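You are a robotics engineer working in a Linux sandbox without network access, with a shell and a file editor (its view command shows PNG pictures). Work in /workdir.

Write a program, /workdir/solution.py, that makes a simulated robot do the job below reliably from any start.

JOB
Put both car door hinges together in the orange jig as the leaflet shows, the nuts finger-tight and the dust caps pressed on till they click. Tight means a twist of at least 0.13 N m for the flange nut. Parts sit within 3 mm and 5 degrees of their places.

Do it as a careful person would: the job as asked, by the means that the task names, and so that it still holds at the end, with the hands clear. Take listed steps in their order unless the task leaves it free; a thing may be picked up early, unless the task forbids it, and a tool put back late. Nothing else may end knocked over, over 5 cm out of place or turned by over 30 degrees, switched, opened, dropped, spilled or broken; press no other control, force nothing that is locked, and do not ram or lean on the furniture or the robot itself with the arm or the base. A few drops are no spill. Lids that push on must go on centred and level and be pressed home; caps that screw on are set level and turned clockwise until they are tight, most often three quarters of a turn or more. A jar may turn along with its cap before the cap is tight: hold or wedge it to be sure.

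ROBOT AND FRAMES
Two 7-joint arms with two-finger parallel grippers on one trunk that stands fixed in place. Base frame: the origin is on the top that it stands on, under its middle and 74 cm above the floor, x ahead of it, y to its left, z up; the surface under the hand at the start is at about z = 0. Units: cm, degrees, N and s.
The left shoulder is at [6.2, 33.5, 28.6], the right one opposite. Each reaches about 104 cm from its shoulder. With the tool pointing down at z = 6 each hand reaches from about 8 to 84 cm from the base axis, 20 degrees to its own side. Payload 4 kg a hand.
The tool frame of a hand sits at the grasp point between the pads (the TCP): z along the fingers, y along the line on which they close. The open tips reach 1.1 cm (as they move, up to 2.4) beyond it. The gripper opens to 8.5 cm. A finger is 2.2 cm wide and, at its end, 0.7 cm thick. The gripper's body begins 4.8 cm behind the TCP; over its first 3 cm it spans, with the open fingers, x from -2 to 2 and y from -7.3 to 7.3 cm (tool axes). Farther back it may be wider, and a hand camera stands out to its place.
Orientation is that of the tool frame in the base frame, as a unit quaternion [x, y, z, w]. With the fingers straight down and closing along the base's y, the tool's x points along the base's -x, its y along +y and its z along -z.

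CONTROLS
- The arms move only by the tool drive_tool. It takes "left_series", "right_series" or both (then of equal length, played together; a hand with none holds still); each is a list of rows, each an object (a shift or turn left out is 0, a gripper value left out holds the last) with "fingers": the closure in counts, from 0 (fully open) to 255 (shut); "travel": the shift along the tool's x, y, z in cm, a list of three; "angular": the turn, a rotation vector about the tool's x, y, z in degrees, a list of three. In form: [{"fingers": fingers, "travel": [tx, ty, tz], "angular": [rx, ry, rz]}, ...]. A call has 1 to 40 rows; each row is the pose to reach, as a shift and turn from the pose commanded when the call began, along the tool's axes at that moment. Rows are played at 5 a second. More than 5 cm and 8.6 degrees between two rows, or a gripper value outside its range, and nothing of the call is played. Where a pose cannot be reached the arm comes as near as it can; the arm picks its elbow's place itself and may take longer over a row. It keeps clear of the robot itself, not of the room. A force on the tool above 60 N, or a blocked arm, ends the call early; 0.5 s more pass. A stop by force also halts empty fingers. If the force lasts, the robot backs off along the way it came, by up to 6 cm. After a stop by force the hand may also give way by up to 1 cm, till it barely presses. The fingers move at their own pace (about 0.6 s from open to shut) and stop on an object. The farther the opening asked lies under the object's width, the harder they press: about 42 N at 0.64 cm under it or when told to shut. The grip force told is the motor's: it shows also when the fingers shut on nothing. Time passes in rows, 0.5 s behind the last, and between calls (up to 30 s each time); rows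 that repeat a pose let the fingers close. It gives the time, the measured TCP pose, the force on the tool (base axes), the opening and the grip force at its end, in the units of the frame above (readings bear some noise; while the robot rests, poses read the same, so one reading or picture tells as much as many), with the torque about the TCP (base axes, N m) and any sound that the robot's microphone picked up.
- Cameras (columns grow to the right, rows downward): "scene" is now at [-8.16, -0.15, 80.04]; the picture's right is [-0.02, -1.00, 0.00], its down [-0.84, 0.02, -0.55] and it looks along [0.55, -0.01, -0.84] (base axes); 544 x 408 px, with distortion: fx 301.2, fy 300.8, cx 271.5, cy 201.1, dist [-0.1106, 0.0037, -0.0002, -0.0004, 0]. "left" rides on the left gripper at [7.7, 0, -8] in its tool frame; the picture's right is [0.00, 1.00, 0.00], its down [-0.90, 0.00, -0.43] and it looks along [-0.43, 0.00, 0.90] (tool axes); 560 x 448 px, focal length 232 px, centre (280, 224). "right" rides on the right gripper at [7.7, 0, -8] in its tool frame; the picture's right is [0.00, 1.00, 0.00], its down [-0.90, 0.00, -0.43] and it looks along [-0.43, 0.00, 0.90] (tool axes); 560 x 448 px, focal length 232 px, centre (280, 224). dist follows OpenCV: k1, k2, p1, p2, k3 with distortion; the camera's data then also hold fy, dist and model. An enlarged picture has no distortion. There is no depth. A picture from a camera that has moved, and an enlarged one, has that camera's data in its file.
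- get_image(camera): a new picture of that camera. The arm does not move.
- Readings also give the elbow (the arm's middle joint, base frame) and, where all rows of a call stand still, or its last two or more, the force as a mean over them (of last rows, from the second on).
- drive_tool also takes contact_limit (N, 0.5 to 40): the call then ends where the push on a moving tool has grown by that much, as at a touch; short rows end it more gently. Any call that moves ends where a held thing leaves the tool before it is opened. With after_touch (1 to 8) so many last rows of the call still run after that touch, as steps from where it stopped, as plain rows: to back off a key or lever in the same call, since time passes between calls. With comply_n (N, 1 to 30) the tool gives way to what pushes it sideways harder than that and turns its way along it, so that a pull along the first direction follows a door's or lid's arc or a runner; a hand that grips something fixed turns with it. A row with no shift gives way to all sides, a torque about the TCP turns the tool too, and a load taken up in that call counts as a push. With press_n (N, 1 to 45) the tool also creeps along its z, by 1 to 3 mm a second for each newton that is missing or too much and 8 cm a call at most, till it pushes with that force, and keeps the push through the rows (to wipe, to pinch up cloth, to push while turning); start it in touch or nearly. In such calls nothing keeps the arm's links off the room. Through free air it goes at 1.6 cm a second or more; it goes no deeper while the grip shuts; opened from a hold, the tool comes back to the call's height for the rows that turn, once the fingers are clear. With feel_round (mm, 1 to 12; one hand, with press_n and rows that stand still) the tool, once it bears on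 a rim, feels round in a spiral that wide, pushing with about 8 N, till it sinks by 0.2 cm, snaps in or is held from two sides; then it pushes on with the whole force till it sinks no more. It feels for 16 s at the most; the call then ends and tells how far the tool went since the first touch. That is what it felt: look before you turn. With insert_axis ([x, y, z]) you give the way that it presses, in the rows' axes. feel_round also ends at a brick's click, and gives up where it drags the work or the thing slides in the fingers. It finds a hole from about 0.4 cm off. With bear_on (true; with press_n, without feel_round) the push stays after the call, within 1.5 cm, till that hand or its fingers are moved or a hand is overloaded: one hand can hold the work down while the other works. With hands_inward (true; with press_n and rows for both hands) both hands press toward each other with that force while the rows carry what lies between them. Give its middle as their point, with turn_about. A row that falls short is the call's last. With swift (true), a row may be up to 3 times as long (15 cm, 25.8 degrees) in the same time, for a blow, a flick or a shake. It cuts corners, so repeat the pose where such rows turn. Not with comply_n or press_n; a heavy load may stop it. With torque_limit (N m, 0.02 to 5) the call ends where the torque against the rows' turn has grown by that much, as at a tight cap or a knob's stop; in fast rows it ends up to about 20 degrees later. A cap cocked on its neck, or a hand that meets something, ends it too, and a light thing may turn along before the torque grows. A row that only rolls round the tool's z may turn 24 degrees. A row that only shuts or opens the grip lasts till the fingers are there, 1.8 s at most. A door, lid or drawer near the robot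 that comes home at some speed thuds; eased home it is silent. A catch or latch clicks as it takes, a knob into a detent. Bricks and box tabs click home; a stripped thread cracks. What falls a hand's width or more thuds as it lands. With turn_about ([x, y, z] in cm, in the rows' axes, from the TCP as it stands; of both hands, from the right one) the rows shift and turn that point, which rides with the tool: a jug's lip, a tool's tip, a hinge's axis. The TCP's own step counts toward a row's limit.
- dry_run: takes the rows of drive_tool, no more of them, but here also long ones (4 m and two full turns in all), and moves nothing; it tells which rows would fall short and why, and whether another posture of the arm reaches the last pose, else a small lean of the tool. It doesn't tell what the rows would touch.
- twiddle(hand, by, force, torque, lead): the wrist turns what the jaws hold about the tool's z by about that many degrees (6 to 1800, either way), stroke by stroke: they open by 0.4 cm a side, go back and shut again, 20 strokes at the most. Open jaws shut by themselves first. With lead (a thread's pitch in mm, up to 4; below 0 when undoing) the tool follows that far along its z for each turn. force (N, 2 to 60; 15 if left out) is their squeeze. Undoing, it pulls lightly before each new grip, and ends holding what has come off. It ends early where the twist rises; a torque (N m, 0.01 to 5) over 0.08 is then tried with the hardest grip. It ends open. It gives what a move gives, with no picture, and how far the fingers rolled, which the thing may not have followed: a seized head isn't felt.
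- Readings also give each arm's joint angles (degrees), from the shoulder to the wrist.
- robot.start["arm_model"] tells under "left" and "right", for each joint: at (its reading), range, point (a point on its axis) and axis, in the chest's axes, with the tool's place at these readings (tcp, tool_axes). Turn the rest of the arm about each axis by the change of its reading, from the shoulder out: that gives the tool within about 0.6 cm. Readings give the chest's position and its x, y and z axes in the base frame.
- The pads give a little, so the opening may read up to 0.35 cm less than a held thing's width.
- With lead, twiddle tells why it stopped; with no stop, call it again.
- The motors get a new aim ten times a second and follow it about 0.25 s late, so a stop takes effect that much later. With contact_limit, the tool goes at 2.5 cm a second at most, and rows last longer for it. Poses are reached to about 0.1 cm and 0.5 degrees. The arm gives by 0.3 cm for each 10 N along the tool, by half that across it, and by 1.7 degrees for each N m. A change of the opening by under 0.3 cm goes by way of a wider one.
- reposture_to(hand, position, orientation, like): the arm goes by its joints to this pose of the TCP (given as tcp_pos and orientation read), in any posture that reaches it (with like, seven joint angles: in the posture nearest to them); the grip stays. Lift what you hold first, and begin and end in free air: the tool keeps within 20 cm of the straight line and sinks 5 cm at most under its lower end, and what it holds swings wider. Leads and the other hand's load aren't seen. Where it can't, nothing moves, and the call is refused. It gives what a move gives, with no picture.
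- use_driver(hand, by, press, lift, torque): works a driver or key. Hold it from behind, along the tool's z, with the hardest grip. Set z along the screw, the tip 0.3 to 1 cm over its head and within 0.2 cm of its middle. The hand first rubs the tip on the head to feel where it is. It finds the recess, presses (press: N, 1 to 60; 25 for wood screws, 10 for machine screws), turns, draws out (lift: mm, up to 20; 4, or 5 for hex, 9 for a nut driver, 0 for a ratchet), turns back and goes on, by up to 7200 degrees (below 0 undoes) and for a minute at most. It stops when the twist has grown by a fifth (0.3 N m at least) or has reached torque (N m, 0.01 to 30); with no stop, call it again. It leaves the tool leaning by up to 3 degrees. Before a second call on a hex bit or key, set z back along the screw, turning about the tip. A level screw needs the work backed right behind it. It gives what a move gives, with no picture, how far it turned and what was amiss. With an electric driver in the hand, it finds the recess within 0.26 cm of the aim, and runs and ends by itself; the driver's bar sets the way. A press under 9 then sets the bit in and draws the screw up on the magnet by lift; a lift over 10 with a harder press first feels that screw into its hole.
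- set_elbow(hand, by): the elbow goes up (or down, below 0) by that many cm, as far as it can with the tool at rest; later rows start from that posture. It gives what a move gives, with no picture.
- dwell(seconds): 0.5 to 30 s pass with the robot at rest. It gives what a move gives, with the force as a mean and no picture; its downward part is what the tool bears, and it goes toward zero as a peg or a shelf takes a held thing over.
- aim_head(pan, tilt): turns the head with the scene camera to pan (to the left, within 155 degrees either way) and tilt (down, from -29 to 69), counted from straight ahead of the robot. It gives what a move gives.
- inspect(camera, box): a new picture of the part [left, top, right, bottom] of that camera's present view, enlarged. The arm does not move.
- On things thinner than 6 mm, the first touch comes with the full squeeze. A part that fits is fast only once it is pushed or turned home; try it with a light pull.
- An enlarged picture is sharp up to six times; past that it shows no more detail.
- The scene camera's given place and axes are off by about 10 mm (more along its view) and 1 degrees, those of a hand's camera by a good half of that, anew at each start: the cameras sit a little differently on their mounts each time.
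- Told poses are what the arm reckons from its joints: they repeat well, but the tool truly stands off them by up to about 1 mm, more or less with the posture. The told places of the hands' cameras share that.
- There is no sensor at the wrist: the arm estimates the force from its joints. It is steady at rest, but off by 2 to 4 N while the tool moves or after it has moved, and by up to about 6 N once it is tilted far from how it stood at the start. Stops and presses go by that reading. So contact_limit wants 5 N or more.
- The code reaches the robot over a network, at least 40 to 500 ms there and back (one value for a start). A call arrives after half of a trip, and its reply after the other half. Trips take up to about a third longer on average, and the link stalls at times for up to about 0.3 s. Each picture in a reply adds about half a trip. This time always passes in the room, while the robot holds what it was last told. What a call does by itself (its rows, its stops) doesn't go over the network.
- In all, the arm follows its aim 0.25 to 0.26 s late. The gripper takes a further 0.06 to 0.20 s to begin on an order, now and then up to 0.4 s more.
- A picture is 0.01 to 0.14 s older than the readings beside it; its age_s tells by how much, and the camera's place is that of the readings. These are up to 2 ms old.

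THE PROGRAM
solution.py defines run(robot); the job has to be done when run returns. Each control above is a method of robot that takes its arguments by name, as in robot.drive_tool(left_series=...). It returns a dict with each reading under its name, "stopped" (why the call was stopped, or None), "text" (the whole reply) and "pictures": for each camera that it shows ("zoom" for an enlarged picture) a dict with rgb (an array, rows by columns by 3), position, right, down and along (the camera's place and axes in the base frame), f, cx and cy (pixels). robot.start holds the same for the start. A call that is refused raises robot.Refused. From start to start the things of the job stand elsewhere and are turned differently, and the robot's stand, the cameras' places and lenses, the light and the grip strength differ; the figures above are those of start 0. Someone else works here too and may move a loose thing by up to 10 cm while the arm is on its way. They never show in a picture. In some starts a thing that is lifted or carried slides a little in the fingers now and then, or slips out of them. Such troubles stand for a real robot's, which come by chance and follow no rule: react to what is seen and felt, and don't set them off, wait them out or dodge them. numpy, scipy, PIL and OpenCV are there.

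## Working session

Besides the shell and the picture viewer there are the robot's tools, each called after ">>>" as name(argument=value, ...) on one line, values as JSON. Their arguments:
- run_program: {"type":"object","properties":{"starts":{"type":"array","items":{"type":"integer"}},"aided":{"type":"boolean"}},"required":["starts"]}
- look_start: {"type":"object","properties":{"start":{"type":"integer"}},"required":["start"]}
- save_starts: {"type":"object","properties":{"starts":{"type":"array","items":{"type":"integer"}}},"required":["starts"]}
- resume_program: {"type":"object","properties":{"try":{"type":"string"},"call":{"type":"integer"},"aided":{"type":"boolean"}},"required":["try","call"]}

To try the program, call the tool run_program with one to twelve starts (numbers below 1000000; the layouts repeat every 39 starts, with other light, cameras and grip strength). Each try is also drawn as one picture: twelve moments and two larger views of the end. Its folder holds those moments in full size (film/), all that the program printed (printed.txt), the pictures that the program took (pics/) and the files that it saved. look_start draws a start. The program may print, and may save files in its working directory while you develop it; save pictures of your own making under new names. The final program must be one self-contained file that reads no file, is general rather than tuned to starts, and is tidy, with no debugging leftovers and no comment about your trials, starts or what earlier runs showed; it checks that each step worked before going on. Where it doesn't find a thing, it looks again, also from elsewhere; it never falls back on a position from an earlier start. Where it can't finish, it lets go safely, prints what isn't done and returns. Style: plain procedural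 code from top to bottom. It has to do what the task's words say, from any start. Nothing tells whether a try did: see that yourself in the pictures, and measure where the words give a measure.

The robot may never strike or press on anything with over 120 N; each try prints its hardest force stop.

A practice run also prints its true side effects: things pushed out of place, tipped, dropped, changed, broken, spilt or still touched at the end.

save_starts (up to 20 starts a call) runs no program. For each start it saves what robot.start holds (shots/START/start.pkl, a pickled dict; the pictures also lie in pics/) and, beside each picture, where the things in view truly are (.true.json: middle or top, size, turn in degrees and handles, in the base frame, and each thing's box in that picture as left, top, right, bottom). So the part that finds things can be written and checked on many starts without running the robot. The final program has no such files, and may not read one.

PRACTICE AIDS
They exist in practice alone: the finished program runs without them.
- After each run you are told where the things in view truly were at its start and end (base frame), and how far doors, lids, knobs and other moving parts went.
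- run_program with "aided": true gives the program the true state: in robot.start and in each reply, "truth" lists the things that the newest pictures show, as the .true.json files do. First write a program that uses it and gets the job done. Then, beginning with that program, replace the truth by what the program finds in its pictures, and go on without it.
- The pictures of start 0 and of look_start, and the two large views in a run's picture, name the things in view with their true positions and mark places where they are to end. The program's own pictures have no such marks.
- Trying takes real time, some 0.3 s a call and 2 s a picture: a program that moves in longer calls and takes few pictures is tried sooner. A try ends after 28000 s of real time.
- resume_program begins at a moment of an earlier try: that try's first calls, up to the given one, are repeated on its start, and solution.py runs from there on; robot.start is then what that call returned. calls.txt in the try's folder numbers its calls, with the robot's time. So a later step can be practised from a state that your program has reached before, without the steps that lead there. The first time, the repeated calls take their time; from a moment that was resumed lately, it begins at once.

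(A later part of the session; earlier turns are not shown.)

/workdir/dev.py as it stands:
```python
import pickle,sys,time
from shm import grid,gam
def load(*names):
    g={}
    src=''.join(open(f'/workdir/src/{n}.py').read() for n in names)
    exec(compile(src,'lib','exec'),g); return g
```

```bash
cd /workdir; cat t_view.py; for r in 275 276 277; do echo == $r; grep -n "no way to grasp" -B45 runs/027_start$r/log.txt | grep -E "studied|VIEW|no way|plan|scan" | cut -c1-220 | head -14; done
```

```text
import pickle,glob,numpy as np,sys,cv2,time
from dev import *
g=load('a_base','b_forms','c_vision','d_find','e_arm','f_setup','g_scan','h_plan','i_do'); globals().update(g)
KIND={'body leaf':'body','blue dotted door leaf':'blue','yellow dotted door leaf':'yellow','flanged bush':'bush','flange nut':'nut','dust cap':'cap','peg board':'board'}
def get(run,n):
    d=pickle.load(open(glob.glob(f'runs/{run}*/v{n:03d}.pkl')[-1],'rb'))
    th=[dict(t) for t in d['things']]
    cell=dict(things=th,jig=[t for t in th if t['kind']=='jig'][0],tone=d['tone'],table=d['table'],told=d['told'],held=d['held'],hands=d['hands'],lost={},unexplained=[],failed=[],working=d['view']['hand'])
    w=d['view']; P=w['pose']
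    view=view_of(dict(rgb=w['rgb'],position=P[:3,3],right=P[:3,0],down=P[:3,1],along=P[:3,2],f=w['f'],cx=w['centre'][0]+.5,cy=w['centre'][1]+.5))
    view|=dict(hand=w['hand'],covers=robot_covers(cell))
    return cell,view,d
def over(view,items,im=None):
    im=gam(view['rgb']).copy() if im is None else im
    for form,pose,col,*oth in items:
        pts,_=outline(view,form,pose,oth[0] if oth else ())
        for u,v in project(view,carry(pose,pts)): cv2.circle(im,(int(round(u)),int(round(v))),0,col,1)
    return im
if __name__=='__main__':
    ims=[];lab=[]
    for a in sys.argv[2:]:
        run,n=a.split(':'); cell,view,d=get(run,int(n)); items=[]
        if 'o' in sys.argv[1]:
            if cell['held']: items.append((FORMS[cell['held']['part']['kind']],tool(cell,view['hand'])@cell['held']['hold'],(0,255,0)))
            items+=[(FORMS[t['kind']],t['pose'],(255,0,255),screens(without(cell['things'],t),t['pose'][:3,3])) for t in cell['things'] if t['kind'] in STOCK]
        ims.append(over(view,items)); lab.append(a+' '+d['caller'])
    grid(ims,lab,'/tmp/m.png',2 if len(ims)<5 else 3,1)
== 275
842-2606 1736.4   plan bush [31.65, -31.15, 2.58] h-77 l180 left cost 4.2 w2.38 g3.28 tilt 0/0 True
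845-2620 1750.3 VIEW 174 call 765 look_again left 60
846-2623 1750.3   scan: nut0.62 board0.63 cap0.74 bush0.40 board0.74 bush0.75 cap0.80 nut0.63 odd [[31.0, -3.0, 0.0], [31.0, -3.0, 0.0], [32.0, -32.0, -0.0]]
847-2626 1750.3 VIEW 175 call 766 look_again left 18
848-2628 1750.3   scan: nut0.62 board0.63 cap0.74 bush0.40 nut0.63 board0.71 bush0.72 cap0.87 odd [[31.0, -3.0, 0.0], [31.0, -3.0, 0.0], [32.0, -32.0, -0.0]]
849-2628 1750.3   plan bush [31.55, -31.26, 2.58] h-77 l180 left cost 2.1 w2.38 g3.28 tilt 0/0 True
856-2647 1767.3 VIEW 176 call 774 insert left 9
866-2664 1778.6 VIEW 177 call 782 confirm left 14
871-2688 1792.5 VIEW 178 call 785 look_again left 60
872-2688 1792.5   scan: nut0.62 board0.63 cap0.74 nut0.63 board0.71 cap0.87 odd [[31.0, -3.0, 0.0], [31.0, -3.0, 0.0], [32.0, -32.0, -0.0], [-1.0, -8.0, 0.0]]
873-2690 1792.5 VIEW 179 call 786 look_again left 18
874-2691 1792.5   scan: nut0.62 board0.63 cap0.74 nut0.63 board0.71 cap0.87 odd [[31.0, -3.0, 0.0], [31.0, -3.0, 0.0], [32.0, -32.0, -0.0], [-1.0, -8.0, 0.0], [-0.0, -7.0, 0.0]]
876-2697 1798.8 VIEW 180 call 789 study left 24
878-2703 1804.8 VIEW 181 call 792 study left 24
== 276
794-2319 1481.9   plan bush [34.37, 15.36, 2.58] h-77 l180 left cost 2.1 w2.38 g3.28 tilt 0/0 True
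796-2322 1485.8 VIEW 147 call 707 look_again left 60
797-2328 1485.8   scan: cap0.82 board0.70 bush0.61 nut0.64 board0.74 bush0.74 nut0.64 odd []
798-2331 1485.8 VIEW 148 call 708 look_again left 18
799-2333 1485.8   scan: cap0.82 board0.70 bush0.61 nut0.64 nut0.64 board0.69 bush0.70 odd []
800-2333 1485.8   plan bush [34.57, 15.41, 2.58] h-77 l180 left cost 1.8 w2.38 g3.28 tilt 0/0 True
813-2355 1508.9 VIEW 149 call 722 confirm left 14
817-2360 1512.4 VIEW 150 call 725 search left 60
818-2360 1512.4   scan: cap0.82 board0.70 bush0.61 nut0.64 board0.65 nut0.64 bush0.56 odd []
820-2378 1523.6 VIEW 151 call 728 look_again left 60
821-2381 1523.6   scan: cap0.82 board0.70 bush0.61 nut0.64 nut0.64 board0.42 bush0.57 odd [[44.0, 19.0, 0.0]]
822-2385 1523.6 VIEW 152 call 729 look_again left 18
823-2386 1523.6   scan: cap0.82 board0.70 bush0.61 nut0.64 nut0.64 board0.42 bush0.67 odd [[44.0, 19.0, 0.0]]
825-2389 1529.9 VIEW 153 call 732 study left 24
== 277
721-3202 2090.3 VIEW 211 call 750 search left 60
722-3208 2090.3   scan: yellow0.52 nut0.51 board0.62 board0.51 blue0.56 bush0.53 nut0.59 nut0.56 cap0.65 bush0.64 odd [[0.0, -10.0, 0.0], [7.0, -23.0, 0.0]]
724-3234 2106.0 VIEW 212 call 753 look_again left 60
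725-3238 2106.0   scan: board0.51 blue0.56 bush0.53 nut0.59 nut0.56 cap0.65 yellow0.49 board0.71 bush0.59 bush0.65 nut0.51 odd [[18.0, 11.0, 0.0], [24.0, 10.0, 0.0], [30.0, 13.0, 0.0], [-1.0, -23.0, 0.0]]
726-3242 2106.0 VIEW 213 call 754 look_again left 18
727-3242 2106.0   scan: board0.51 blue0.56 bush0.53 nut0.59 nut0.56 cap0.65 yellow0.49 nut0.51 board0.77 bush0.73 bush0.68 odd [[18.0, 11.0, 0.0], [24.0, 10.0, 0.0], [30.0, 13.0, 0.0], [-1.0, -23.0, 0.0]]
728-3243 2106.0   plan bush [20.44, -16.72, 1.55] h-86 l0 left cost 1.6 w1.58 g2.48 tilt 0/0 True
730-3247 2111.9 VIEW 214 call 757 look_again left 60
731-3249 2111.9   scan: board0.51 bush0.53 nut0.59 nut0.56 yellow0.51 board0.76 bush0.50 bush0.68 cap0.61 blue0.56 odd [[24.0, 10.0, 0.0], [30.0, 13.0, 0.0], [-1.0, -23.0, 0.0], [6.0, -23.0, 0.0], [9.0, 11.0, 0.0], [20.0
732-3252 2111.9 VIEW 215 call 758 look_again left 18
733-3252 2111.9   scan: board0.51 bush0.53 nut0.59 nut0.56 yellow0.51 cap0.61 blue0.56 board0.72 bush0.54 bush0.74 odd [[24.0, 10.0, 0.0], [30.0, 13.0, 0.0], [-1.0, -23.0, 0.0], [6.0, -23.0, 0.0], [9.0, 11.0, 0.0], [20.0
734-3253 2111.9   plan bush [20.45, -16.68, 1.55] h-86 l0 left cost 1.4 w1.58 g2.48 tilt 0/0 True
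741-3272 2127.2 VIEW 216 call 766 insert left 9
751-3291 2138.1 VIEW 217 call 774 confirm left 14
```

```bash
cd /workdir; export OMP_NUM_THREADS=1 OPENBLAS_NUM_THREADS=1; for r in 275 276 277 278; do echo == $r; grep -n "studied bush\|DROP bush\|no way" runs/027_start$r/log.txt | cut -c1-200 | uniq -f6 | head -14; done; python3 t_view.py o 027_start275:181 027_start276:153 027_start277:221 027_start278:$(ls runs/027_start278/v*.pkl | tail -1 | grep -o '[0-9]*\.pkl' | cut -d. -f1)
```

```text
== 275
254: 925 574.7 >> Trying anew: DROP bush at jig [-2. -3.].
314:1108 698.8   studied bush [26.0, -2.3, 1.5] [25.93, -2.25, 1.5] l0 s 0.58 e 0.14 truth [([25.8, -2.2, 1.5], 180)]
377:1250 811.0 >> Trying anew: DROP bush at jig [-1.  6.].
398:1305 840.8   studied bush [36.5, -1.8, 1.1] [36.32, -1.91, 0.86] l120 s 0.50 e 0.16 truth [([36.5, -1.9, 0.9], 60)]
798:2483 1649.5 >> Trying anew: DROP bush at jig [2. 4.].
816:2532 1674.8   studied bush [30.8, -3.3, 0.0] [32.67, -4.48, 0.63] l95 s 0.36 e -0.24 truth [([28.8, -5.1, 3.7], 180), ([28.8, 5.1, 3.7], 180)]
881:2724 1808.3   studied bush [6.3, -1.5, 0.5] [5.95, -1.65, 0.83] l120 s 0.46 e 0.10 truth [([5.9, -1.5, 0.9], 60)]
887:2760 1828.2 >> Trying anew: there is no way to grasp the bush.
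== 276
216: 646 391.8 >> Trying anew: DROP bush at jig [-3. -2.].
237: 712 420.1   studied bush [22.5, -2.4, 0.7] [22.46, -2.39, 0.8] l166 s 0.60 e 0.25 truth [([22.5, -2.4, 0.7], 13)]
339:1022 625.2 >> Trying anew: DROP bush at jig [-9.  1.].
360:1091 659.3   studied bush [29.6, 8.1, 0.5] [29.62, 8.13, 0.99] l120 s 0.59 e 0.26 truth [([29.6, 8.2, 0.9], 60), ([34.6, 15.5, 2.0], 0), ([28.8, 0.0, 3.7], 180)]
810:2351 1505.4 >> Trying anew: DROP bush at jig [1. 3.].
830:2412 1535.9   studied bush [28.2, -4.9, 2.1] [28.25, -4.96, 2.21] l42 s 0.60 e 0.22 truth [([28.7, -10.0, 3.7], 180), ([28.2, -4.9, 2.1], 138), ([28.8, 0.0, 3.7], 180)]
836:2455 1560.1 >> Trying anew: there is no way to grasp the bush.
== 277
651:2988 1928.7 >> Trying anew: DROP bush at jig [-8. -1.].
716:3179 2066.9   studied bush [5.9, -23.3, 0.0] [6.93, -22.91, 0.45] l152 s 0.31 e -0.26 truth []
766:3355 2158.5 >> Trying anew: there is no way to grasp the bush.
== 278
185: 526 324.9 >> Trying anew: DROP bush at jig [4. 6.].
395:1129 740.1   studied bush [35.0, 14.3, 0.5] [35.05, 14.27, -0.01] l172 s 0.58 e 0.23 truth [([35.0, 14.2, 0.5], 180)]
604:1660 1146.5 >> Trying anew: DROP bush at jig [-12.  10.].
679:1862 1278.9   studied bush [38.5, 4.3, 0.5] [38.53, 4.33, -0.04] l180 s 0.55 e 0.20 truth [([38.4, 4.3, 0.5], 180)]
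771:2111 1461.2   studied bush [39.4, 18.0, 0.5] [39.42, 18.03, -0.03] l169 s 0.53 e 0.18 truth []
862:2349 1649.0   studied bush [41.5, -10.1, 0.5] [41.47, -10.06, -0.08] l174 s 0.58 e 0.24 truth [([41.4, -10.0, 0.5], 180)]
868:2384 1670.3 >> Trying anew: there is no way to grasp the bush.
```

View /tmp/m.png

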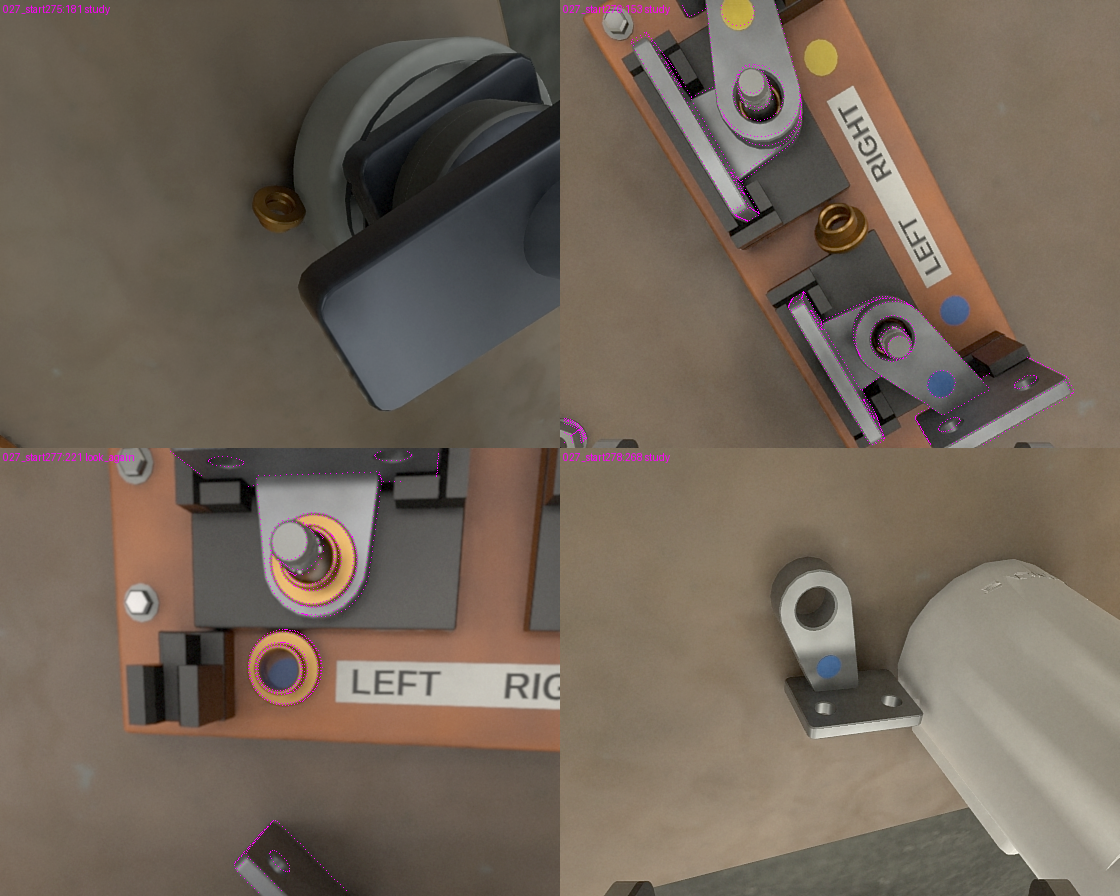

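```bash
cd /workdir; grep -n "" runs/027_start276/log.txt | sed 's/J \[[^]]*\]//' | awk -F: '$1>=880 && $1<=1010' | grep -v "scan:\|VIEW" | cut -c1-170 | tail -62 | head -50
```

```text
880:2547 1623.8 INSTALL bush 1 call 776
881:2569 1638.2 drive l 6  [31.3, -3.16, 13.72] F [-2.0, -0.0, 2.0] g 8.52   
886:2587 1638.2 >> Trying anew: there is no way to grasp the bush.
887:2622 1666.5 drive l 4  [31.29, -3.16, 13.72] F [0.0, 0.0, 0.0] g 8.52   
892:2641 1666.5 >> Trying anew: there is no way to grasp the bush.
893:2673 1693.5 drive l 4  [31.3, -3.16, 13.73] F [-1.0, -0.0, 0.0] g 8.52   
898:2692 1693.5 >> Trying anew: there is no way to grasp the bush.
899:2725 1722.8 drive l 4  [31.29, -3.16, 13.73] F [0.0, 1.0, 0.0] g 8.52   
904:2746 1722.8 >> Trying anew: there is no way to grasp the bush.
905:2789 1753.3 drive l 4  [31.3, -3.16, 13.82] F [0.0, 0.0, -0.0] g 8.52   
910:2820 1753.3 >> Trying anew: there is no way to grasp the bush.
911:2854 1781.4 drive l 4  [31.29, -3.12, 13.77] F [-1.0, -2.0, 1.0] g 8.52   
916:2873 1781.4 >> Trying anew: there is no way to grasp the bush.
917:2905 1809.1 drive l 4  [31.27, -3.12, 13.76] F [-0.0, 0.0, 0.0] g 8.52   
922:2922 1809.1 >> Trying anew: there is no way to grasp the bush.
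923:2946 1835.5 drive l 4  [31.28, -3.12, 13.75] F [-1.0, 0.0, 1.0] g 8.52   
928:2963 1835.5 >> Trying anew: there is no way to grasp the bush.
929:2996 1863.0 drive l 4  [31.28, -3.12, 13.75] F [0.0, 0.0, 2.0] g 8.52   
934:3014 1863.0 >> Trying anew: there is no way to grasp the bush.
935:3044 1891.3 drive l 4  [31.29, -3.12, 13.76] F [-1.0, -0.0, 0.0] g 8.52   
940:3083 1912.6 drive l 5  [28.77, 3.25, 13.82] F [-1.0, -1.0, 2.0] g 8.52   
945:3090 1916.2 drive l 4  [28.48, 3.07, 15.56] F [-1.0, 2.0, 1.0] g 8.52   
947:3096 1920.4 drive l 16  [27.72, 4.22, 15.44] F [-0.0, 0.0, 1.0] g 8.52   
949:3102 1924.6 drive l 16  [23.09, 3.5, 15.52] F [-1.0, 0.0, 0.0] g 8.52   
951:3112 1924.6   studied cap [25.8, 1.5, 2.3] [25.76, -2.19, 1.04] l74 s 0.40 e -0.25 truth []
952:3112 1924.6 >> Trying anew: the cap is not where it was.
953:3146 1946.0 drive l 9  [21.75, -4.97, 12.42] F [1.0, -0.0, -0.0] g 8.52   
958:3165 1946.0 >> Trying anew: there is no way to grasp the bush.
959:3176 1960.5 drive l 3  [21.75, -4.94, 12.98] F [-2.0, -1.0, -0.0] g 8.52   
960:3196 1971.5 drive l 4  [21.85, -4.95, 12.41] F [-0.0, -0.0, 1.0] g 8.52   
965:3220 1971.5 >> Trying anew: there is no way to grasp the bush.
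966:3230 1987.1 drive l 3  [21.82, -4.92, 13.03] F [-1.0, -1.0, 1.0] g 8.52   
967:3254 2000.0 drive l 4  [21.84, -4.95, 12.41] F [1.0, -1.0, 1.0] g 8.52   
972:3271 2000.0 >> Trying anew: there is no way to grasp the bush.
973:3285 2014.0 drive l 3  [21.81, -4.94, 12.99] F [-1.0, -0.0, -1.0] g 8.52   
974:3309 2026.3 drive l 4  [21.81, -5.0, 12.49] F [-1.0, -0.0, 1.0] g 8.52   
979:3327 2026.3 >> Trying anew: there is no way to grasp the bush.
980:3339 2039.5 drive l 3  [21.82, -5.05, 12.97] F [0.0, 0.0, -1.0] g 8.52   
981:3373 2054.4 drive l 4  [21.81, -4.97, 12.46] F [-0.0, -0.0, 1.0] g 8.52   
986:3393 2054.4 >> Trying anew: there is no way to grasp the bush.
987:3406 2070.2 drive l 3  [21.81, -4.93, 12.99] F [-1.0, 0.0, 1.0] g 8.52   
988:3431 2083.6 drive l 4  [21.8, -4.98, 12.48] F [1.0, 0.0, 0.0] g 8.52   
993:3446 2083.6 >> Trying anew: there is no way to grasp the bush.
994:3455 2097.7 drive l 3  [21.81, -4.99, 12.99] F [0.0, 1.0, 0.0] g 8.52   
995:3455 2097.7 >> Stopped: the bush could not be fitted. Not done: right upper bush, left flange nut, right flange nut, left dust cap, right dust cap
996:3456 2098.7 drive l 2  [21.81, -4.99, 12.98] F [-0.0, 0.0, 0.0] g 8.52   
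997:3460 2103.2 drive l 19  [57.5, 26.5, 62.16] F [0.0, 0.0, 1.0] g 8.52   
```

```bash
cd /workdir; grep -n "studied\|>>\|plan \|INSTALL" runs/027_start277/log.txt | cut -c1-190 | head -60
```

```text
37: 148  95.4 INSTALL body -1 call 41
38: 148  95.4   plan body [35.58, -1.89, 0.0] h159 l0 right cost 4.6 w0.58 g1.48 tilt 0/0 True
45: 169 105.0   plan body [35.67, -1.77, 0.0] h158 l0 right cost 2.9 w0.58 g1.48 tilt 0/0 True
55: 201 124.1 >> Trying anew: DROP body at jig [-1. -3.].
64: 219 132.3   plan body [14.31, 6.76, 0.0] h-170 l0 right cost 4.3 w0.58 g1.48 tilt 0/0 True
70: 239 140.9   plan body [14.34, 6.86, 0.0] h-171 l0 right cost 2.9 w0.58 g1.48 tilt 0/0 True
88: 276 166.5 INSTALL body 1 call 84
89: 277 166.5   plan body [37.28, 38.42, 0.0] h-96 l0 left cost 5.3 w0.58 g1.48 tilt 0/0 True
96: 296 176.5   plan body [37.18, 38.55, 0.0] h-96 l0 left cost 2.8 w0.58 g1.48 tilt 0/0 True
106: 321 195.7 >> Trying anew: DROP body at jig [ 6. -2.].
124: 396 220.9   studied body [7.4, -5.5, 0.0] [7.39, -3.8, 1.79] l92 s 0.37 e 0.01 truth [([7.4, -3.8, 1.9], 90)]
130: 444 253.7   plan body [9.58, -4.52, 1.5] h-120 l92 left cost 42.7 w0.58 g1.48 tilt 51/50 False
136: 480 270.6   plan yellow [4.01, -8.24, 0.0] h-31 l0 left cost 4.4 w0.6 g1.5 tilt 0/0 False
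149: 550 311.9   studied yellow [4.5, -10.3, 2.0] [4.66, -10.35, 2.13] l0 s 0.32 e -0.05 truth [([4.6, -10.4, 2.0], 0)]
150: 550 311.9 >> Trying anew: the yellow is not where it was.
163: 650 367.1   studied body [7.4, -3.7, 1.8] [7.38, -3.74, 1.95] l90 s 0.38 e 0.02 truth [([7.4, -3.8, 1.9], 90)]
169: 732 401.9   plan yellow [4.13, -8.12, 0.0] h-31 l0 left cost 4.9 w0.6 g1.5 tilt 0/0 False
183: 809 449.6   studied yellow [4.5, -10.3, 2.0] [4.65, -10.37, 2.07] l0 s 0.35 e -0.02 truth [([4.6, -10.4, 2.0], 0)]
184: 809 449.6 >> Trying anew: the yellow is not where it was.
196: 901 501.6   studied body [7.3, -3.7, 2.0] [7.29, -3.83, 1.93] l90 s 0.32 e -0.03 truth [([7.4, -3.8, 1.9], 90)]
197: 901 501.6 >> Trying anew: the body is not where it was.
213: 991 561.0   studied body [6.7, -5.2, 0.0] [2.2, -2.05, 4.57] l180 s 0.26 e -0.34 truth [([7.4, -3.8, 1.9], 90)]
270:1204 716.3   studied body [8.7, -1.4, -0.0] [7.51, -0.5, 5.73] l154 s 0.24 e -0.30 truth [([7.4, -3.8, 1.9], 90)]
277:1257 749.2   studied body [23.3, 11.9, 0.0] [22.89, 8.52, -0.19] l75 s 0.28 e -0.24 truth [([24.4, 10.0, 4.4], 0)]
284:1320 782.2   studied body [23.3, -2.1, 0.0] [24.63, -2.79, 0.5] l76 s 0.35 e -0.18 truth []
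292:1374 821.7   studied body [23.3, 4.9, 0.0] [23.62, 8.26, 0.58] l78 s 0.29 e -0.22 truth [([24.4, 10.0, 4.4], 0)]
293:1374 821.7 >> Trying anew: no body was found.
309:1448 880.8   studied body [6.8, -5.4, -0.0] [2.78, -4.38, 8.33] l101 s 0.21 e -0.37 truth [([7.4, -3.8, 1.9], 90)]
362:1641 1013.3   studied body [23.3, 11.9, 0.0] [24.71, 11.9, -0.98] l92 s 0.32 e -0.21 truth [([24.4, 10.0, 4.4], 0)]
369:1705 1050.7   studied body [23.3, -2.1, 0.0] [25.92, -2.56, 1.66] l0 s 0.32 e -0.19 truth []
376:1767 1089.1   studied body [23.3, 4.9, 0.0] [18.62, 8.75, 6.71] l124 s 0.24 e -0.42 truth [([24.4, 10.0, 4.4], 0)]
377:1767 1089.1 >> Trying anew: no body was found.
390:1840 1130.3   studied body [7.0, -5.6, 0.0] [4.94, -10.2, 2.27] l166 s 0.35 e -0.08 truth [([7.4, -3.8, 1.9], 90)]
445:2037 1285.7   studied body [23.3, 11.9, 0.0] [25.82, 11.82, 0.25] l92 s 0.50 e -0.03 truth [([24.4, 10.0, 4.4], 0)]
452:2097 1322.3   studied body [23.3, -2.1, 0.0] [24.28, -3.31, 8.38] l136 s 0.26 e -0.40 truth []
459:2164 1359.1   studied body [23.3, 4.9, 0.0] [22.5, 5.77, -0.64] l123 s 0.38 e -0.20 truth [([24.4, 10.0, 4.4], 0)]
460:2164 1359.1 >> Trying anew: no body was found.
475:2251 1415.5   studied body [7.2, -5.5, 0.0] [8.2, -4.39, 2.02] l87 s 0.31 e -0.04 truth [([7.4, -3.8, 1.9], 90)]
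528:2412 1558.4   studied body [23.3, 11.9, 0.0] [24.78, 11.88, -1.02] l92 s 0.33 e -0.20 truth [([24.4, 10.0, 4.4], 0)]
535:2476 1597.8   studied body [23.3, -2.1, 0.0] [25.4, -0.97, 0.15] l80 s 0.36 e -0.15 truth []
542:2547 1637.0   studied body [23.3, 4.9, 0.0] [19.19, 7.42, 9.22] l131 s 0.28 e -0.37 truth [([24.4, 10.0, 4.4], 0)]
543:2547 1637.0 >> Trying anew: no body was found.
556:2617 1683.3   studied body [7.0, -5.6, 0.0] [7.42, -3.76, 2.06] l92 s 0.39 e 0.03 truth [([7.4, -3.8, 1.9], 90)]
562:2663 1716.1   plan body [9.62, -4.48, 1.77] h-120 l92 left cost 42.3 w0.58 g1.48 tilt 50/49 False
568:2684 1730.4   plan body [9.65, -4.54, 1.77] h-120 l92 left cost 40.5 w0.58 g1.48 tilt 50/49 False
579:2730 1757.2   plan body [38.21, 4.27, 1.53] h-60 l96 right cost 23.3 w0.58 g1.48 tilt 42/64 False
592:2835 1803.6   studied body [36.3, 2.9, 1.7] [36.54, 2.92, 1.89] l90 s 0.42 e 0.08 truth [([36.6, 3.1, 1.9], 90)]
593:2852 1803.6   plan body [38.39, 4.26, 1.54] h-68 l90 right cost 18.7 w0.58 g1.48 tilt 43/60 False
599:2901 1839.8   plan body [38.39, 4.44, 1.54] h-68 l90 right cost 17.8 w0.58 g1.48 tilt 43/60 False
611:2930 1878.9   plan body [37.67, -13.07, 0.0] h-90 l0 right cost 4.1 w0.58 g1.48 tilt 0/0 True
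617:2937 1882.3   plan body [37.54, -13.08, 0.0] h-89 l0 right cost 3.5 w0.58 g1.48 tilt 0/0 True
635:2958 1906.3 INSTALL bush -1 call 662
636:2958 1906.3   plan bush [23.15, 32.34, 1.55] h-70 l0 right cost 1.4 w1.58 g2.48 tilt 0/0 True
642:2972 1910.6   plan bush [23.09, 32.39, 1.55] h-70 l0 right cost 0.7 w1.58 g2.48 tilt 0/0 True
651:2988 1928.7 >> Trying anew: DROP bush at jig [-8. -1.].
716:3179 2066.9   studied bush [5.9, -23.3, 0.0] [6.93, -22.91, 0.45] l152 s 0.31 e -0.26 truth []
728:3243 2106.0   plan bush [20.44, -16.72, 1.55] h-86 l0 left cost 1.6 w1.58 g2.48 tilt 0/0 True
734:3253 2111.9   plan bush [20.45, -16.68, 1.55] h-86 l0 left cost 1.4 w1.58 g2.48 tilt 0/0 True
754:3292 2138.1 INSTALL bush 1 call 774
766:3355 2158.5 >> Trying anew: there is no way to grasp the bush.
```

```bash
cd /workdir; export OMP_NUM_THREADS=1 OPENBLAS_NUM_THREADS=1; sed -n 137,197p runs/027_start277/log.txt | grep "VIEW\|scan" | cut -c1-200; python3 t_view.py n 027_start277:{24,25,26,27,28,31}
```

```text
 495 289.7 VIEW 30 call 131 look_again left 60
 497 289.7   scan: board0.62 bush0.52 cap0.51 nut0.53 bush0.50 blue0.51 board0.61 yellow0.55 body0.37 bush0.59 bush0.65 nut0.53 nut0.54 odd [[39.0, -6.0, 0.0]]
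 500 289.7 VIEW 31 call 132 look_again left 18
 501 289.7   scan: board0.62 bush0.52 cap0.51 nut0.53 bush0.50 blue0.51 board0.61 bush0.59 bush0.65 nut0.53 nut0.54 body0.37 yellow0.44 odd [[39.0, -6.0, 0.0]]
 504 295.1 VIEW 32 call 135 study left 24
 511 300.5 VIEW 33 call 138 study left 24
 525 311.9 VIEW 34 call 143 study right 24
 587 345.5 VIEW 35 call 146 look_again right 60
 590 345.5   scan: board0.62 bush0.52 cap0.51 nut0.53 bush0.50 blue0.51 board0.61 bush0.59 bush0.65 nut0.54 body0.37 yellow0.51 nut0.62 odd [[39.0, -6.0, 0.0], [35.0, -4.0, 0.0]]
 594 345.5 VIEW 36 call 147 look_again right 18
 594 345.5   scan: board0.62 bush0.52 cap0.51 nut0.53 bush0.50 blue0.51 board0.61 bush0.59 bush0.65 nut0.54 body0.37 yellow0.51 nut0.62 odd [[39.0, -6.0, 0.0], [35.0, -4.0, 0.0]]
 598 352.4 VIEW 37 call 150 study right 24
 602 355.6 VIEW 38 call 153 study right 24
 613 367.1 VIEW 39 call 158 study left 24
 695 401.9 VIEW 40 call 161 look_again left 60
 703 401.9   scan: board0.62 bush0.52 cap0.51 nut0.53 blue0.51 board0.61 bush0.59 bush0.65 nut0.54 body0.38 bush0.49 yellow0.46 nut0.54 odd [[39.0, -6.0, 0.0], [39.0, -6.0, -0.0]]
 708 401.9 VIEW 41 call 162 look_again left 18
 708 401.9   scan: board0.62 bush0.52 cap0.51 nut0.53 blue0.51 board0.61 bush0.59 bush0.65 nut0.54 bush0.49 yellow0.46 nut0.54 body0.38 odd [[39.0, -6.0, 0.0], [39.0, -6.0, -0.0]]
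 749 424.9 VIEW 42 call 165 look_again left 60
 751 424.9   scan: board0.62 bush0.52 cap0.51 nut0.53 blue0.51 bush0.49 board0.60 yellow0.53 body0.38 bush0.58 bush0.64 nut0.54 nut0.53 odd [[39.0, -6.0, 0.0], [39.0, -6.0, -0.0]]
 754 424.9 VIEW 43 call 166 look_again left 18
 754 424.9   scan: board0.62 bush0.52 cap0.51 nut0.53 blue0.51 bush0.49 board0.60 bush0.58 bush0.64 nut0.54 nut0.53 body0.38 yellow0.45 odd [[39.0, -6.0, 0.0], [39.0, -6.0, -0.0]]
 758 430.0 VIEW 44 call 169 study left 24
 765 435.3 VIEW 45 call 172 study left 24
 781 449.6 VIEW 46 call 178 study right 24
 846 483.2 VIEW 47 call 181 look_again right 60
 850 483.2   scan: board0.62 bush0.52 cap0.51 nut0.53 blue0.51 bush0.49 board0.60 bush0.58 bush0.64 nut0.53 body0.38 yellow0.54 nut0.63 odd [[39.0, -6.0, 0.0], [39.0, -6.0, -0.0], [36.0, -4.0, 0.0]]
 854 483.2 VIEW 48 call 182 look_again right 18
 855 483.2   scan: board0.62 bush0.52 cap0.51 nut0.53 blue0.51 bush0.49 board0.60 bush0.58 bush0.64 nut0.53 body0.38 yellow0.54 nut0.63 odd [[39.0, -6.0, 0.0], [39.0, -6.0, -0.0], [36.0, -4.0, 0.0]]
 859 490.8 VIEW 49 call 185 study right 24
 866 496.1 VIEW 50 call 188 study right 24
 872 501.6 VIEW 51 call 191 study right 24
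```

View /tmp/m.png

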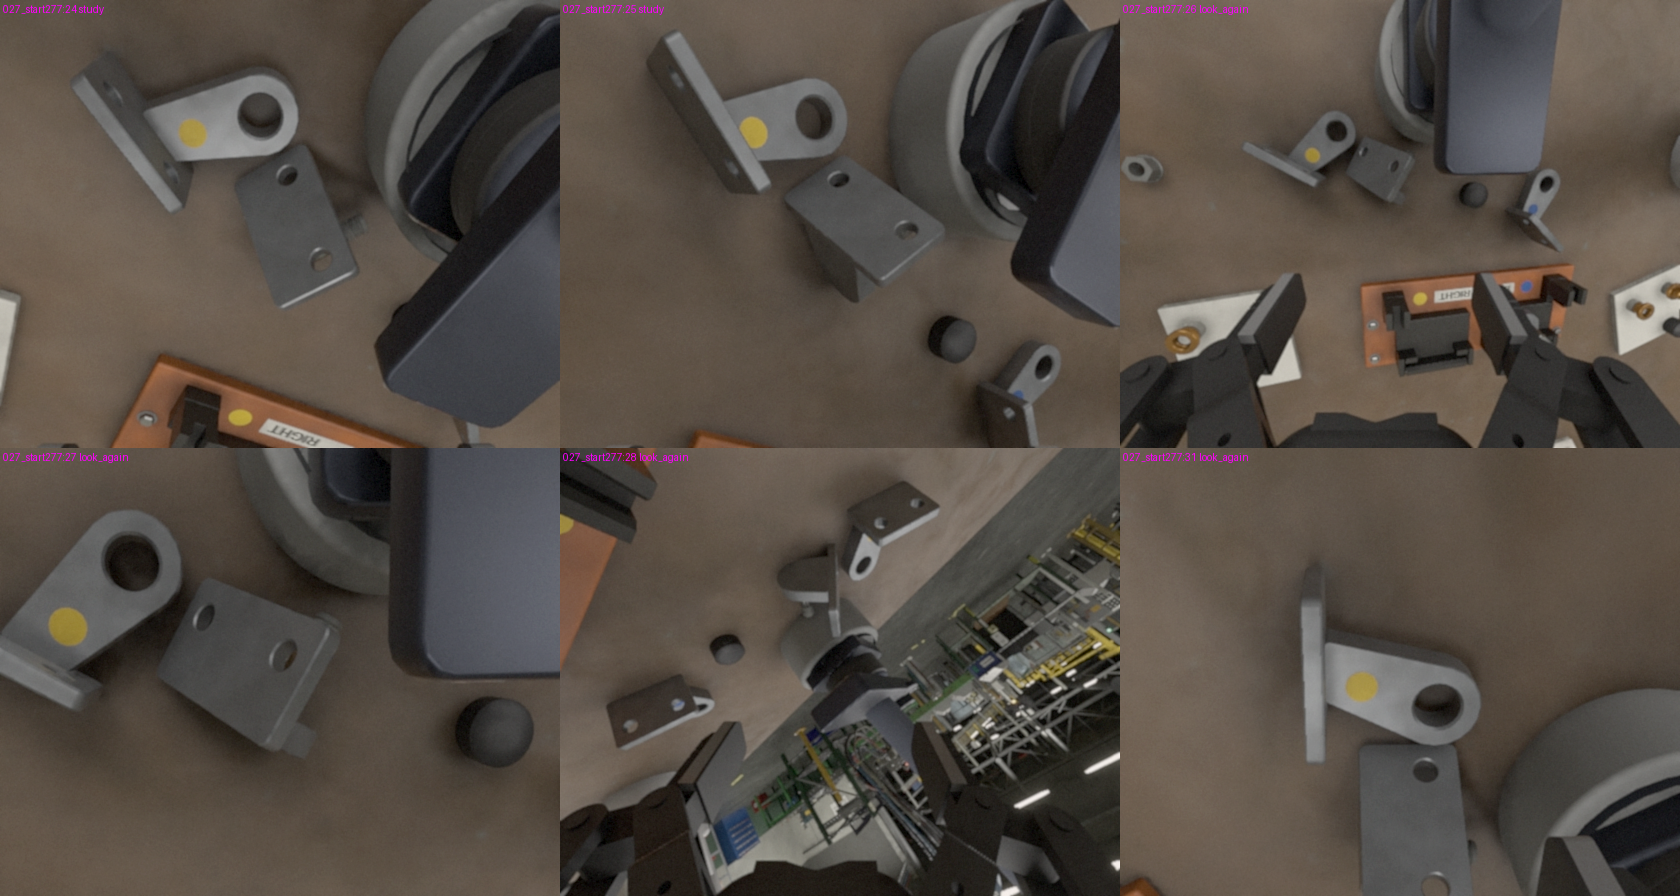

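```bash
cd /workdir; grep -H "STOP" runs/0[12]*/log.txt | grep -v "twist\|contact\|touch\|push" | sed 's/J \[[^]]*\]//' | cut -c6-230 | head -50
```

```text
015_start70/log.txt: 437 370.6 drive r 2  [28.64, -0.05, 10.94] F [-0.0, 1.0, -0.0] g 0.0  STOP stopped in row 2 (right hand): the held thing left the tool; the commanded pose is now the measured one right joints allow a turn
015_start70/log.txt: 780 616.1 drive r 14  [19.31, 0.32, 7.02] F [-2.0, 1.0, 0.0] g 0.0  STOP stopped in row 1 (right hand): the held thing left the tool; the commanded pose is now the measured one right joints allow a turn a
019_start78/log.txt: 326 265.5 drive r 12  [54.77, -24.6, 7.96] F [0.0, 3.0, -2.0] g 0.0  STOP stopped in row 12 (right hand): the held thing left the tool 
019_start78/log.txt: 525 414.2 drive r 10  [60.1, -6.42, 11.79] F [-0.0, 1.0, 0.0] g 0.0  STOP stopped in row 10 (right hand): the held thing left the tool 
019_start78/log.txt: 950 702.5 twidd r 0 {'by': 1800, 'force': 15, 'torque': 0.2, 'lead': 1.5} [49.92, -6.29, 9.03] F [1.0, 2.0, 1.0] g 0.0  STOP the grip shut on nothing fingers rolled: 270.0 | strokes: 3
019_start78/log.txt:1330 930.6 twidd r 0 {'by': 1800, 'force': 15, 'torque': 0.2, 'lead': 1.5} [49.91, -6.21, 9.79] F [0.0, 1.0, 1.0] g 0.0  STOP the grip shut on nothing fingers rolled: 540.0 | strokes: 4
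019_start84/log.txt:1438 1033.2 twidd l 0 {'by': 1800, 'force': 15, 'torque': 0.2, 'lead': 1.5} [21.21, -14.92, 9.31] F [1.0, 0.0, 0.0] g 0.0  STOP the grip shut on nothing fingers rolled: 372.0 | strokes: 4
019_start99/log.txt: 404 344.1 drive l 3  [18.64, 40.2, 4.98] F [-0.0, -1.0, 0.0] g 0.0  STOP stopped in row 2 (left hand): the held thing left the tool 
019_start99/log.txt: 432 370.7 drive l 3  [18.57, 40.04, 5.91] F [1.0, -1.0, -0.0] g 0.0  STOP stopped in row 3 (left hand): the held thing left the tool 
020_start138/log.txt: 828 592.6 twidd r 0 {'by': 1800, 'force': 15, 'torque': 0.2, 'lead': 1.5} [28.79, 9.93, 8.97] F [0.0, -0.0, 0.0] g 0.0  STOP the grip shut on nothing fingers rolled: 295.0 | strokes: 3
020_start143/log.txt:1150 909.9 twidd r 0 {'by': 1800, 'force': 15, 'torque': 0.2, 'lead': 1.5} [23.82, -15.02, 8.99] F [-0.0, -0.0, -1.0] g 0.0  STOP the grip shut on nothing fingers rolled: 652.0 | strokes: 6
024_start204/log.txt: 327 267.2 drive l 27  [39.51, -3.0, 9.04] F [1.0, 0.0, 1.0] g 0.0  STOP stopped in row 2 (left hand): the held thing left the tool 
025_start244/log.txt: 263 172.4 drive l 16  [55.59, 21.42, 8.7] F [-2.0, -2.0, -1.0] g 0.0  STOP stopped in row 1 (left hand): the held thing left the tool 
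025_start246/log.txt:1285 803.4 drive r 9  [30.47, 4.52, 11.37] F [-1.0, 1.0, 0.0] g 0.0  STOP stopped in row 7 (right hand): the held thing left the tool 
025_start248/log.txt:1119 788.6 twidd l 0 {'by': 1800, 'force': 15, 'torque': 0.2, 'lead': 1.5} [28.84, 5.06, 9.0] F [-2.0, 0.0, 0.0] g 0.0  STOP the grip shut on nothing fingers rolled: 604.0 | strokes: 5
025_start248/log.txt:1255 871.0 drive l 9  [29.52, 15.26, 11.62] F [-1.0, -1.0, -1.0] g 0.0  STOP stopped in row 8 (left hand): the held thing left the tool 
025_start261/log.txt: 166  99.5 drive r 10  [33.05, 5.39, 10.13] F [0.0, 0.0, 0.0] g 0.0  STOP stopped in row 7 (right hand): the held thing left the tool 
025_start262/log.txt:1248 859.0 twidd l 0 {'by': 1800, 'force': 15, 'torque': 0.2, 'lead': 1.5} [28.84, -4.9, 8.99] F [-0.0, -2.0, 1.0] g 0.0  STOP the grip shut on nothing fingers rolled: 218.0 | strokes: 3
025_start263/log.txt: 241 143.0 drive r 24  [21.61, -0.51, 11.1] F [0.0, 0.0, 3.0] g 0.0  STOP stopped in row 12 (right hand): the held thing left the tool 
025_start264/log.txt:1120 768.0 twidd r 0 {'by': 1800, 'force': 15, 'torque': 0.2, 'lead': 1.5} [28.7, -5.04, 8.95] F [2.0, -1.0, 0.0] g 0.0  STOP the grip shut on nothing fingers rolled: 0.0 | strokes: 0
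025_start267/log.txt: 874 612.8 twidd r 0 {'by': 1800, 'force': 15, 'torque': 0.2, 'lead': 1.5} [28.86, 5.06, 8.97] F [1.0, -1.0, 3.0] g 0.0  STOP the grip shut on nothing fingers rolled: 398.0 | strokes: 4
025_start267/log.txt:1273 872.0 twidd r 0 {'by': 1800, 'force': 15, 'torque': 0.2, 'lead': 1.5} [28.74, -5.06, 8.99] F [1.0, -1.0, 2.0] g 0.0  STOP the grip shut on nothing fingers rolled: 410.0 | strokes: 3
026_start261/log.txt: 481 364.4 drive r 16  [32.96, 9.49, 13.18] F [1.0, 1.0, 1.0] g 0.0  STOP stopped in row 7 (right hand): the held thing left the tool 
026_start263/log.txt: 258 227.6 drive r 9  [26.45, 7.45, 10.92] F [1.0, 1.0, 1.0] g 0.0  STOP stopped in row 2 (right hand): the held thing left the tool 
```

```bash
cd /workdir; for r in 025_start248 025_start262 025_start264 025_start267; do echo == $r; grep -n "shut on nothing" -B7 -A22 runs/$r/log.txt | sed 's/J \[[^]]*\]//' | grep -E "held|pin|lower|twidd|fitted|plan|>>|studied" | cut -c1-190; done; grep -c twidd runs/02[45]*/log.txt
```

```text
== 025_start248
333- 924 655.7   held  [0.1, -0.0, 0.02] [0.0, -0.1, -0.0] trim -0.03
334- 924 655.7   pin [0.08, 0.08] 0.3
338- 930 660.6   lower -> 0.29 [0.04, -0.02]
339-1016 723.7 twidd l 0 {'by': 1800, 'force': 15, 'torque': 0.2, 'lead': 1.5} [28.82, 5.11, 8.96] F [-1.0, 1.0, 1.0] g 2.61   fingers rolled: 1010.0 | strokes: 6
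340:1119 788.6 twidd l 0 {'by': 1800, 'force': 15, 'torque': 0.2, 'lead': 1.5} [28.84, 5.06, 9.0] F [-2.0, 0.0, 0.0] g 0.0  STOP the grip shut on nothing fingers rolled: 604.0 | strokes: 5
345-1131 796.3   pin [0.01, 0.04] -0.4
346-1132 796.3   fitted nut [0.02, -0.08, 0.01] lean 0.3 s 0.73
349-1135 802.5   lower -> -0.04 [-0.02, 0.04]
351-1222 846.7 twidd l 0 {'by': 1800, 'force': 15, 'torque': 0.2, 'lead': 1.5} [28.8, 5.05, 8.18] F [-0.0, 1.0, -0.0] g 2.61  STOP the twist at the wrist rose to the torque asked for fingers
356-1233 854.3   pin [0.01, 0.04] -0.1
357-1233 854.3   fitted nut [0.0, 0.0, -0.0] lean 0.2 s 0.71
359-1233 854.3   plan cap [45.17, 24.18, -0.0] h-0 l0 left cost 0.9 w2.49 g3.39 tilt 0/0 True
== 025_start262
359- 953 682.0   pin [-0.03, 0.03] 0.1
363- 960 686.9   lower -> 0.23 [0.03, -0.02]
364-1068 750.1 twidd l 0 {'by': 1800, 'force': 15, 'torque': 0.2, 'lead': 1.5} [28.8, -4.96, 8.94] F [0.0, -1.0, 2.0] g 2.6   fingers rolled: 1020.0 | strokes: 6
365-1184 820.0 twidd l 0 {'by': 1800, 'force': 15, 'torque': 0.2, 'lead': 1.5} [28.75, -4.93, 8.63] F [1.0, 0.0, 2.0] g 2.6   fingers rolled: 900.0 | strokes: 6
366:1248 859.0 twidd l 0 {'by': 1800, 'force': 15, 'torque': 0.2, 'lead': 1.5} [28.84, -4.9, 8.99] F [-0.0, -2.0, 1.0] g 0.0  STOP the grip shut on nothing fingers rolled: 218.0 | strokes: 3
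371-1258 866.2   pin [-0.01, 0.0] 0.1
372-1258 866.2   fitted nut [-0.0, -0.0, 0.0] lean 0.3 s 0.62
375-1261 872.1   lower -> 0.02 [-0.01, 0.01]
377-1280 884.6 twidd l 0 {'by': 1800, 'force': 15, 'torque': 0.2, 'lead': 1.5} [28.76, -4.98, 8.41] F [0.0, -0.0, 3.0] g 2.6  STOP the twist at the wrist rose to the torque asked for fingers
382-1285 888.6   pin [-0.05, -0.0] 0.0
383-1286 888.6   fitted nut [-0.0, 0.0, 0.0] lean 0.2 s 0.59
385-1286 888.6   plan cap [44.96, -2.6, -0.0] h0 l0 left cost 3.6 w2.49 g3.39 tilt 0/0 True
== 025_start264
339- 918 636.9   pin [-0.03, 0.05] -0.1
343- 924 641.9   lower -> 0.21 [0.05, -0.02]
344-1018 704.1 twidd r 0 {'by': 1800, 'force': 15, 'torque': 0.2, 'lead': 1.5} [28.83, -5.03, 8.95] F [1.0, -0.0, 0.0] g 2.64   fingers rolled: 980.0 | strokes: 6
345-1114 766.1 twidd r 0 {'by': 1800, 'force': 15, 'torque': 0.2, 'lead': 1.5} [28.77, -5.05, 8.77] F [2.0, -1.0, 0.0] g 2.64   fingers rolled: 720.0 | strokes: 5
346:1120 768.0 twidd r 0 {'by': 1800, 'force': 15, 'torque': 0.2, 'lead': 1.5} [28.7, -5.04, 8.95] F [2.0, -1.0, 0.0] g 0.0  STOP the grip shut on nothing fingers rolled: 0.0 | strokes: 0
355-1143 787.2   pin [0.03, 0.12] -0.2
356-1143 787.2   fitted nut [0.06, -0.01, 0.01] lean 0.3 s 0.65
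359-1147 793.2   lower -> -0.04 [0.02, 0.03]
361-1225 836.3 twidd r 0 {'by': 1800, 'force': 15, 'torque': 0.2, 'lead': 1.5} [28.81, -4.99, 8.16] F [2.0, -0.0, 0.0] g 2.96  STOP the twist at the wrist rose to the torque asked for finger
366-1233 842.4   pin [0.03, 0.09] -0.4
367-1234 842.4   fitted nut [-0.01, -0.0, 0.0] lean 0.1 s 0.63
== 025_start267
300- 602 426.2   pin [0.03, 0.12] 0.1
304- 609 431.5   lower -> 0.18 [0.0, 0.05]
305- 700 491.8 twidd r 0 {'by': 1800, 'force': 15, 'torque': 0.2, 'lead': 1.5} [28.72, 4.97, 9.01] F [-0.0, 1.0, -1.0] g 2.59   fingers rolled: 870.0 | strokes: 6
306- 801 562.0 twidd r 0 {'by': 1800, 'force': 15, 'torque': 0.2, 'lead': 1.5} [28.79, 5.0, 8.67] F [-0.0, -2.0, -0.0] g 2.65   fingers rolled: 900.0 | strokes: 6
307: 874 612.8 twidd r 0 {'by': 1800, 'force': 15, 'torque': 0.2, 'lead': 1.5} [28.86, 5.06, 8.97] F [1.0, -1.0, 3.0] g 0.0  STOP the grip shut on nothing fingers rolled: 398.0 | strokes: 4
312- 881 618.3   pin [0.0, 0.08] 0.1
313- 881 618.3   fitted nut [0.0, -0.0, 0.0] lean 0.3 s 0.70
316- 886 624.6   lower -> 0.0 [-0.01, 0.0]
318- 903 637.4 twidd r 0 {'by': 1800, 'force': 15, 'torque': 0.2, 'lead': 1.5} [28.83, 4.98, 8.37] F [-1.0, -2.0, 2.0] g 2.92  STOP the twist at the wrist rose to the torque asked for finger
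323- 908 642.3   pin [0.04, 0.07] -0.1
324- 908 642.3   fitted nut [0.0, -0.0, 0.0] lean 0.4 s 0.70
326- 910 642.3   plan nut [11.98, 0.41, -0.0] h30 l0 right cost 4.6 w1.7 g2.6 tilt 20/20 False
358- 968 689.4   pin [0.15, 0.05] 0.4
362- 976 694.8   lower -> 0.23 [-0.01, -0.0]
363-1081 755.3 twidd r 0 {'by': 1800, 'force': 15, 'torque': 0.2, 'lead': 1.5} [28.88, -5.0, 9.04] F [0.0, -1.0, 2.0] g 2.65   fingers rolled: 850.0 | strokes: 6
364-1195 827.0 twidd r 0 {'by': 1800, 'force': 15, 'torque': 0.2, 'lead': 1.5} [28.76, -5.09, 8.77] F [0.0, -0.0, -0.0] g 2.65   fingers rolled: 711.0 | strokes: 6
365:1273 872.0 twidd r 0 {'by': 1800, 'force': 15, 'torque': 0.2, 'lead': 1.5} [28.74, -5.06, 8.99] F [1.0, -1.0, 2.0] g 0.0  STOP the grip shut on nothing fingers rolled: 410.0 | strokes: 3
370-1282 877.4   pin [0.14, 0.03] -0.1
371-1282 877.4   fitted nut [-0.01, -0.02, 0.01] lean 0.3 s 0.70
374-1286 883.7   lower -> -0.02 [0.01, -0.03]
376-1329 910.9 twidd r 0 {'by': 1800, 'force': 15, 'torque': 0.2, 'lead': 1.5} [28.82, -4.98, 8.26] F [-1.0, -1.0, 0.0] g 2.65  STOP the twist at the wrist rose to the torque asked for finge
381-1334 915.8   pin [0.13, 0.01] 0.7
382-1334 915.8   fitted nut [0.01, -0.0, 0.0] lean 0.2 s 0.68
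384-1334 915.8   plan cap [16.87, -3.8, -0.0] h0 l0 right cost 1.9 w2.49 g3.39 tilt 0/0 True
runs/024_start192/log.txt:6
runs/024_start195/log.txt:6
runs/024_start204/log.txt:6
runs/024_start212/log.txt:6
runs/025_start235/log.txt:6
runs/025_start244/log.txt:6
runs/025_start246/log.txt:6
runs/025_start248/log.txt:6
runs/025_start256/log.txt:3
runs/025_start261/log.txt:0
runs/025_start262/log.txt:7
runs/025_start263/log.txt:0
runs/025_start264/log.txt:7
runs/025_start267/log.txt:8
runs/025_start268/log.txt:6
runs/025_start271/log.txt:6
```

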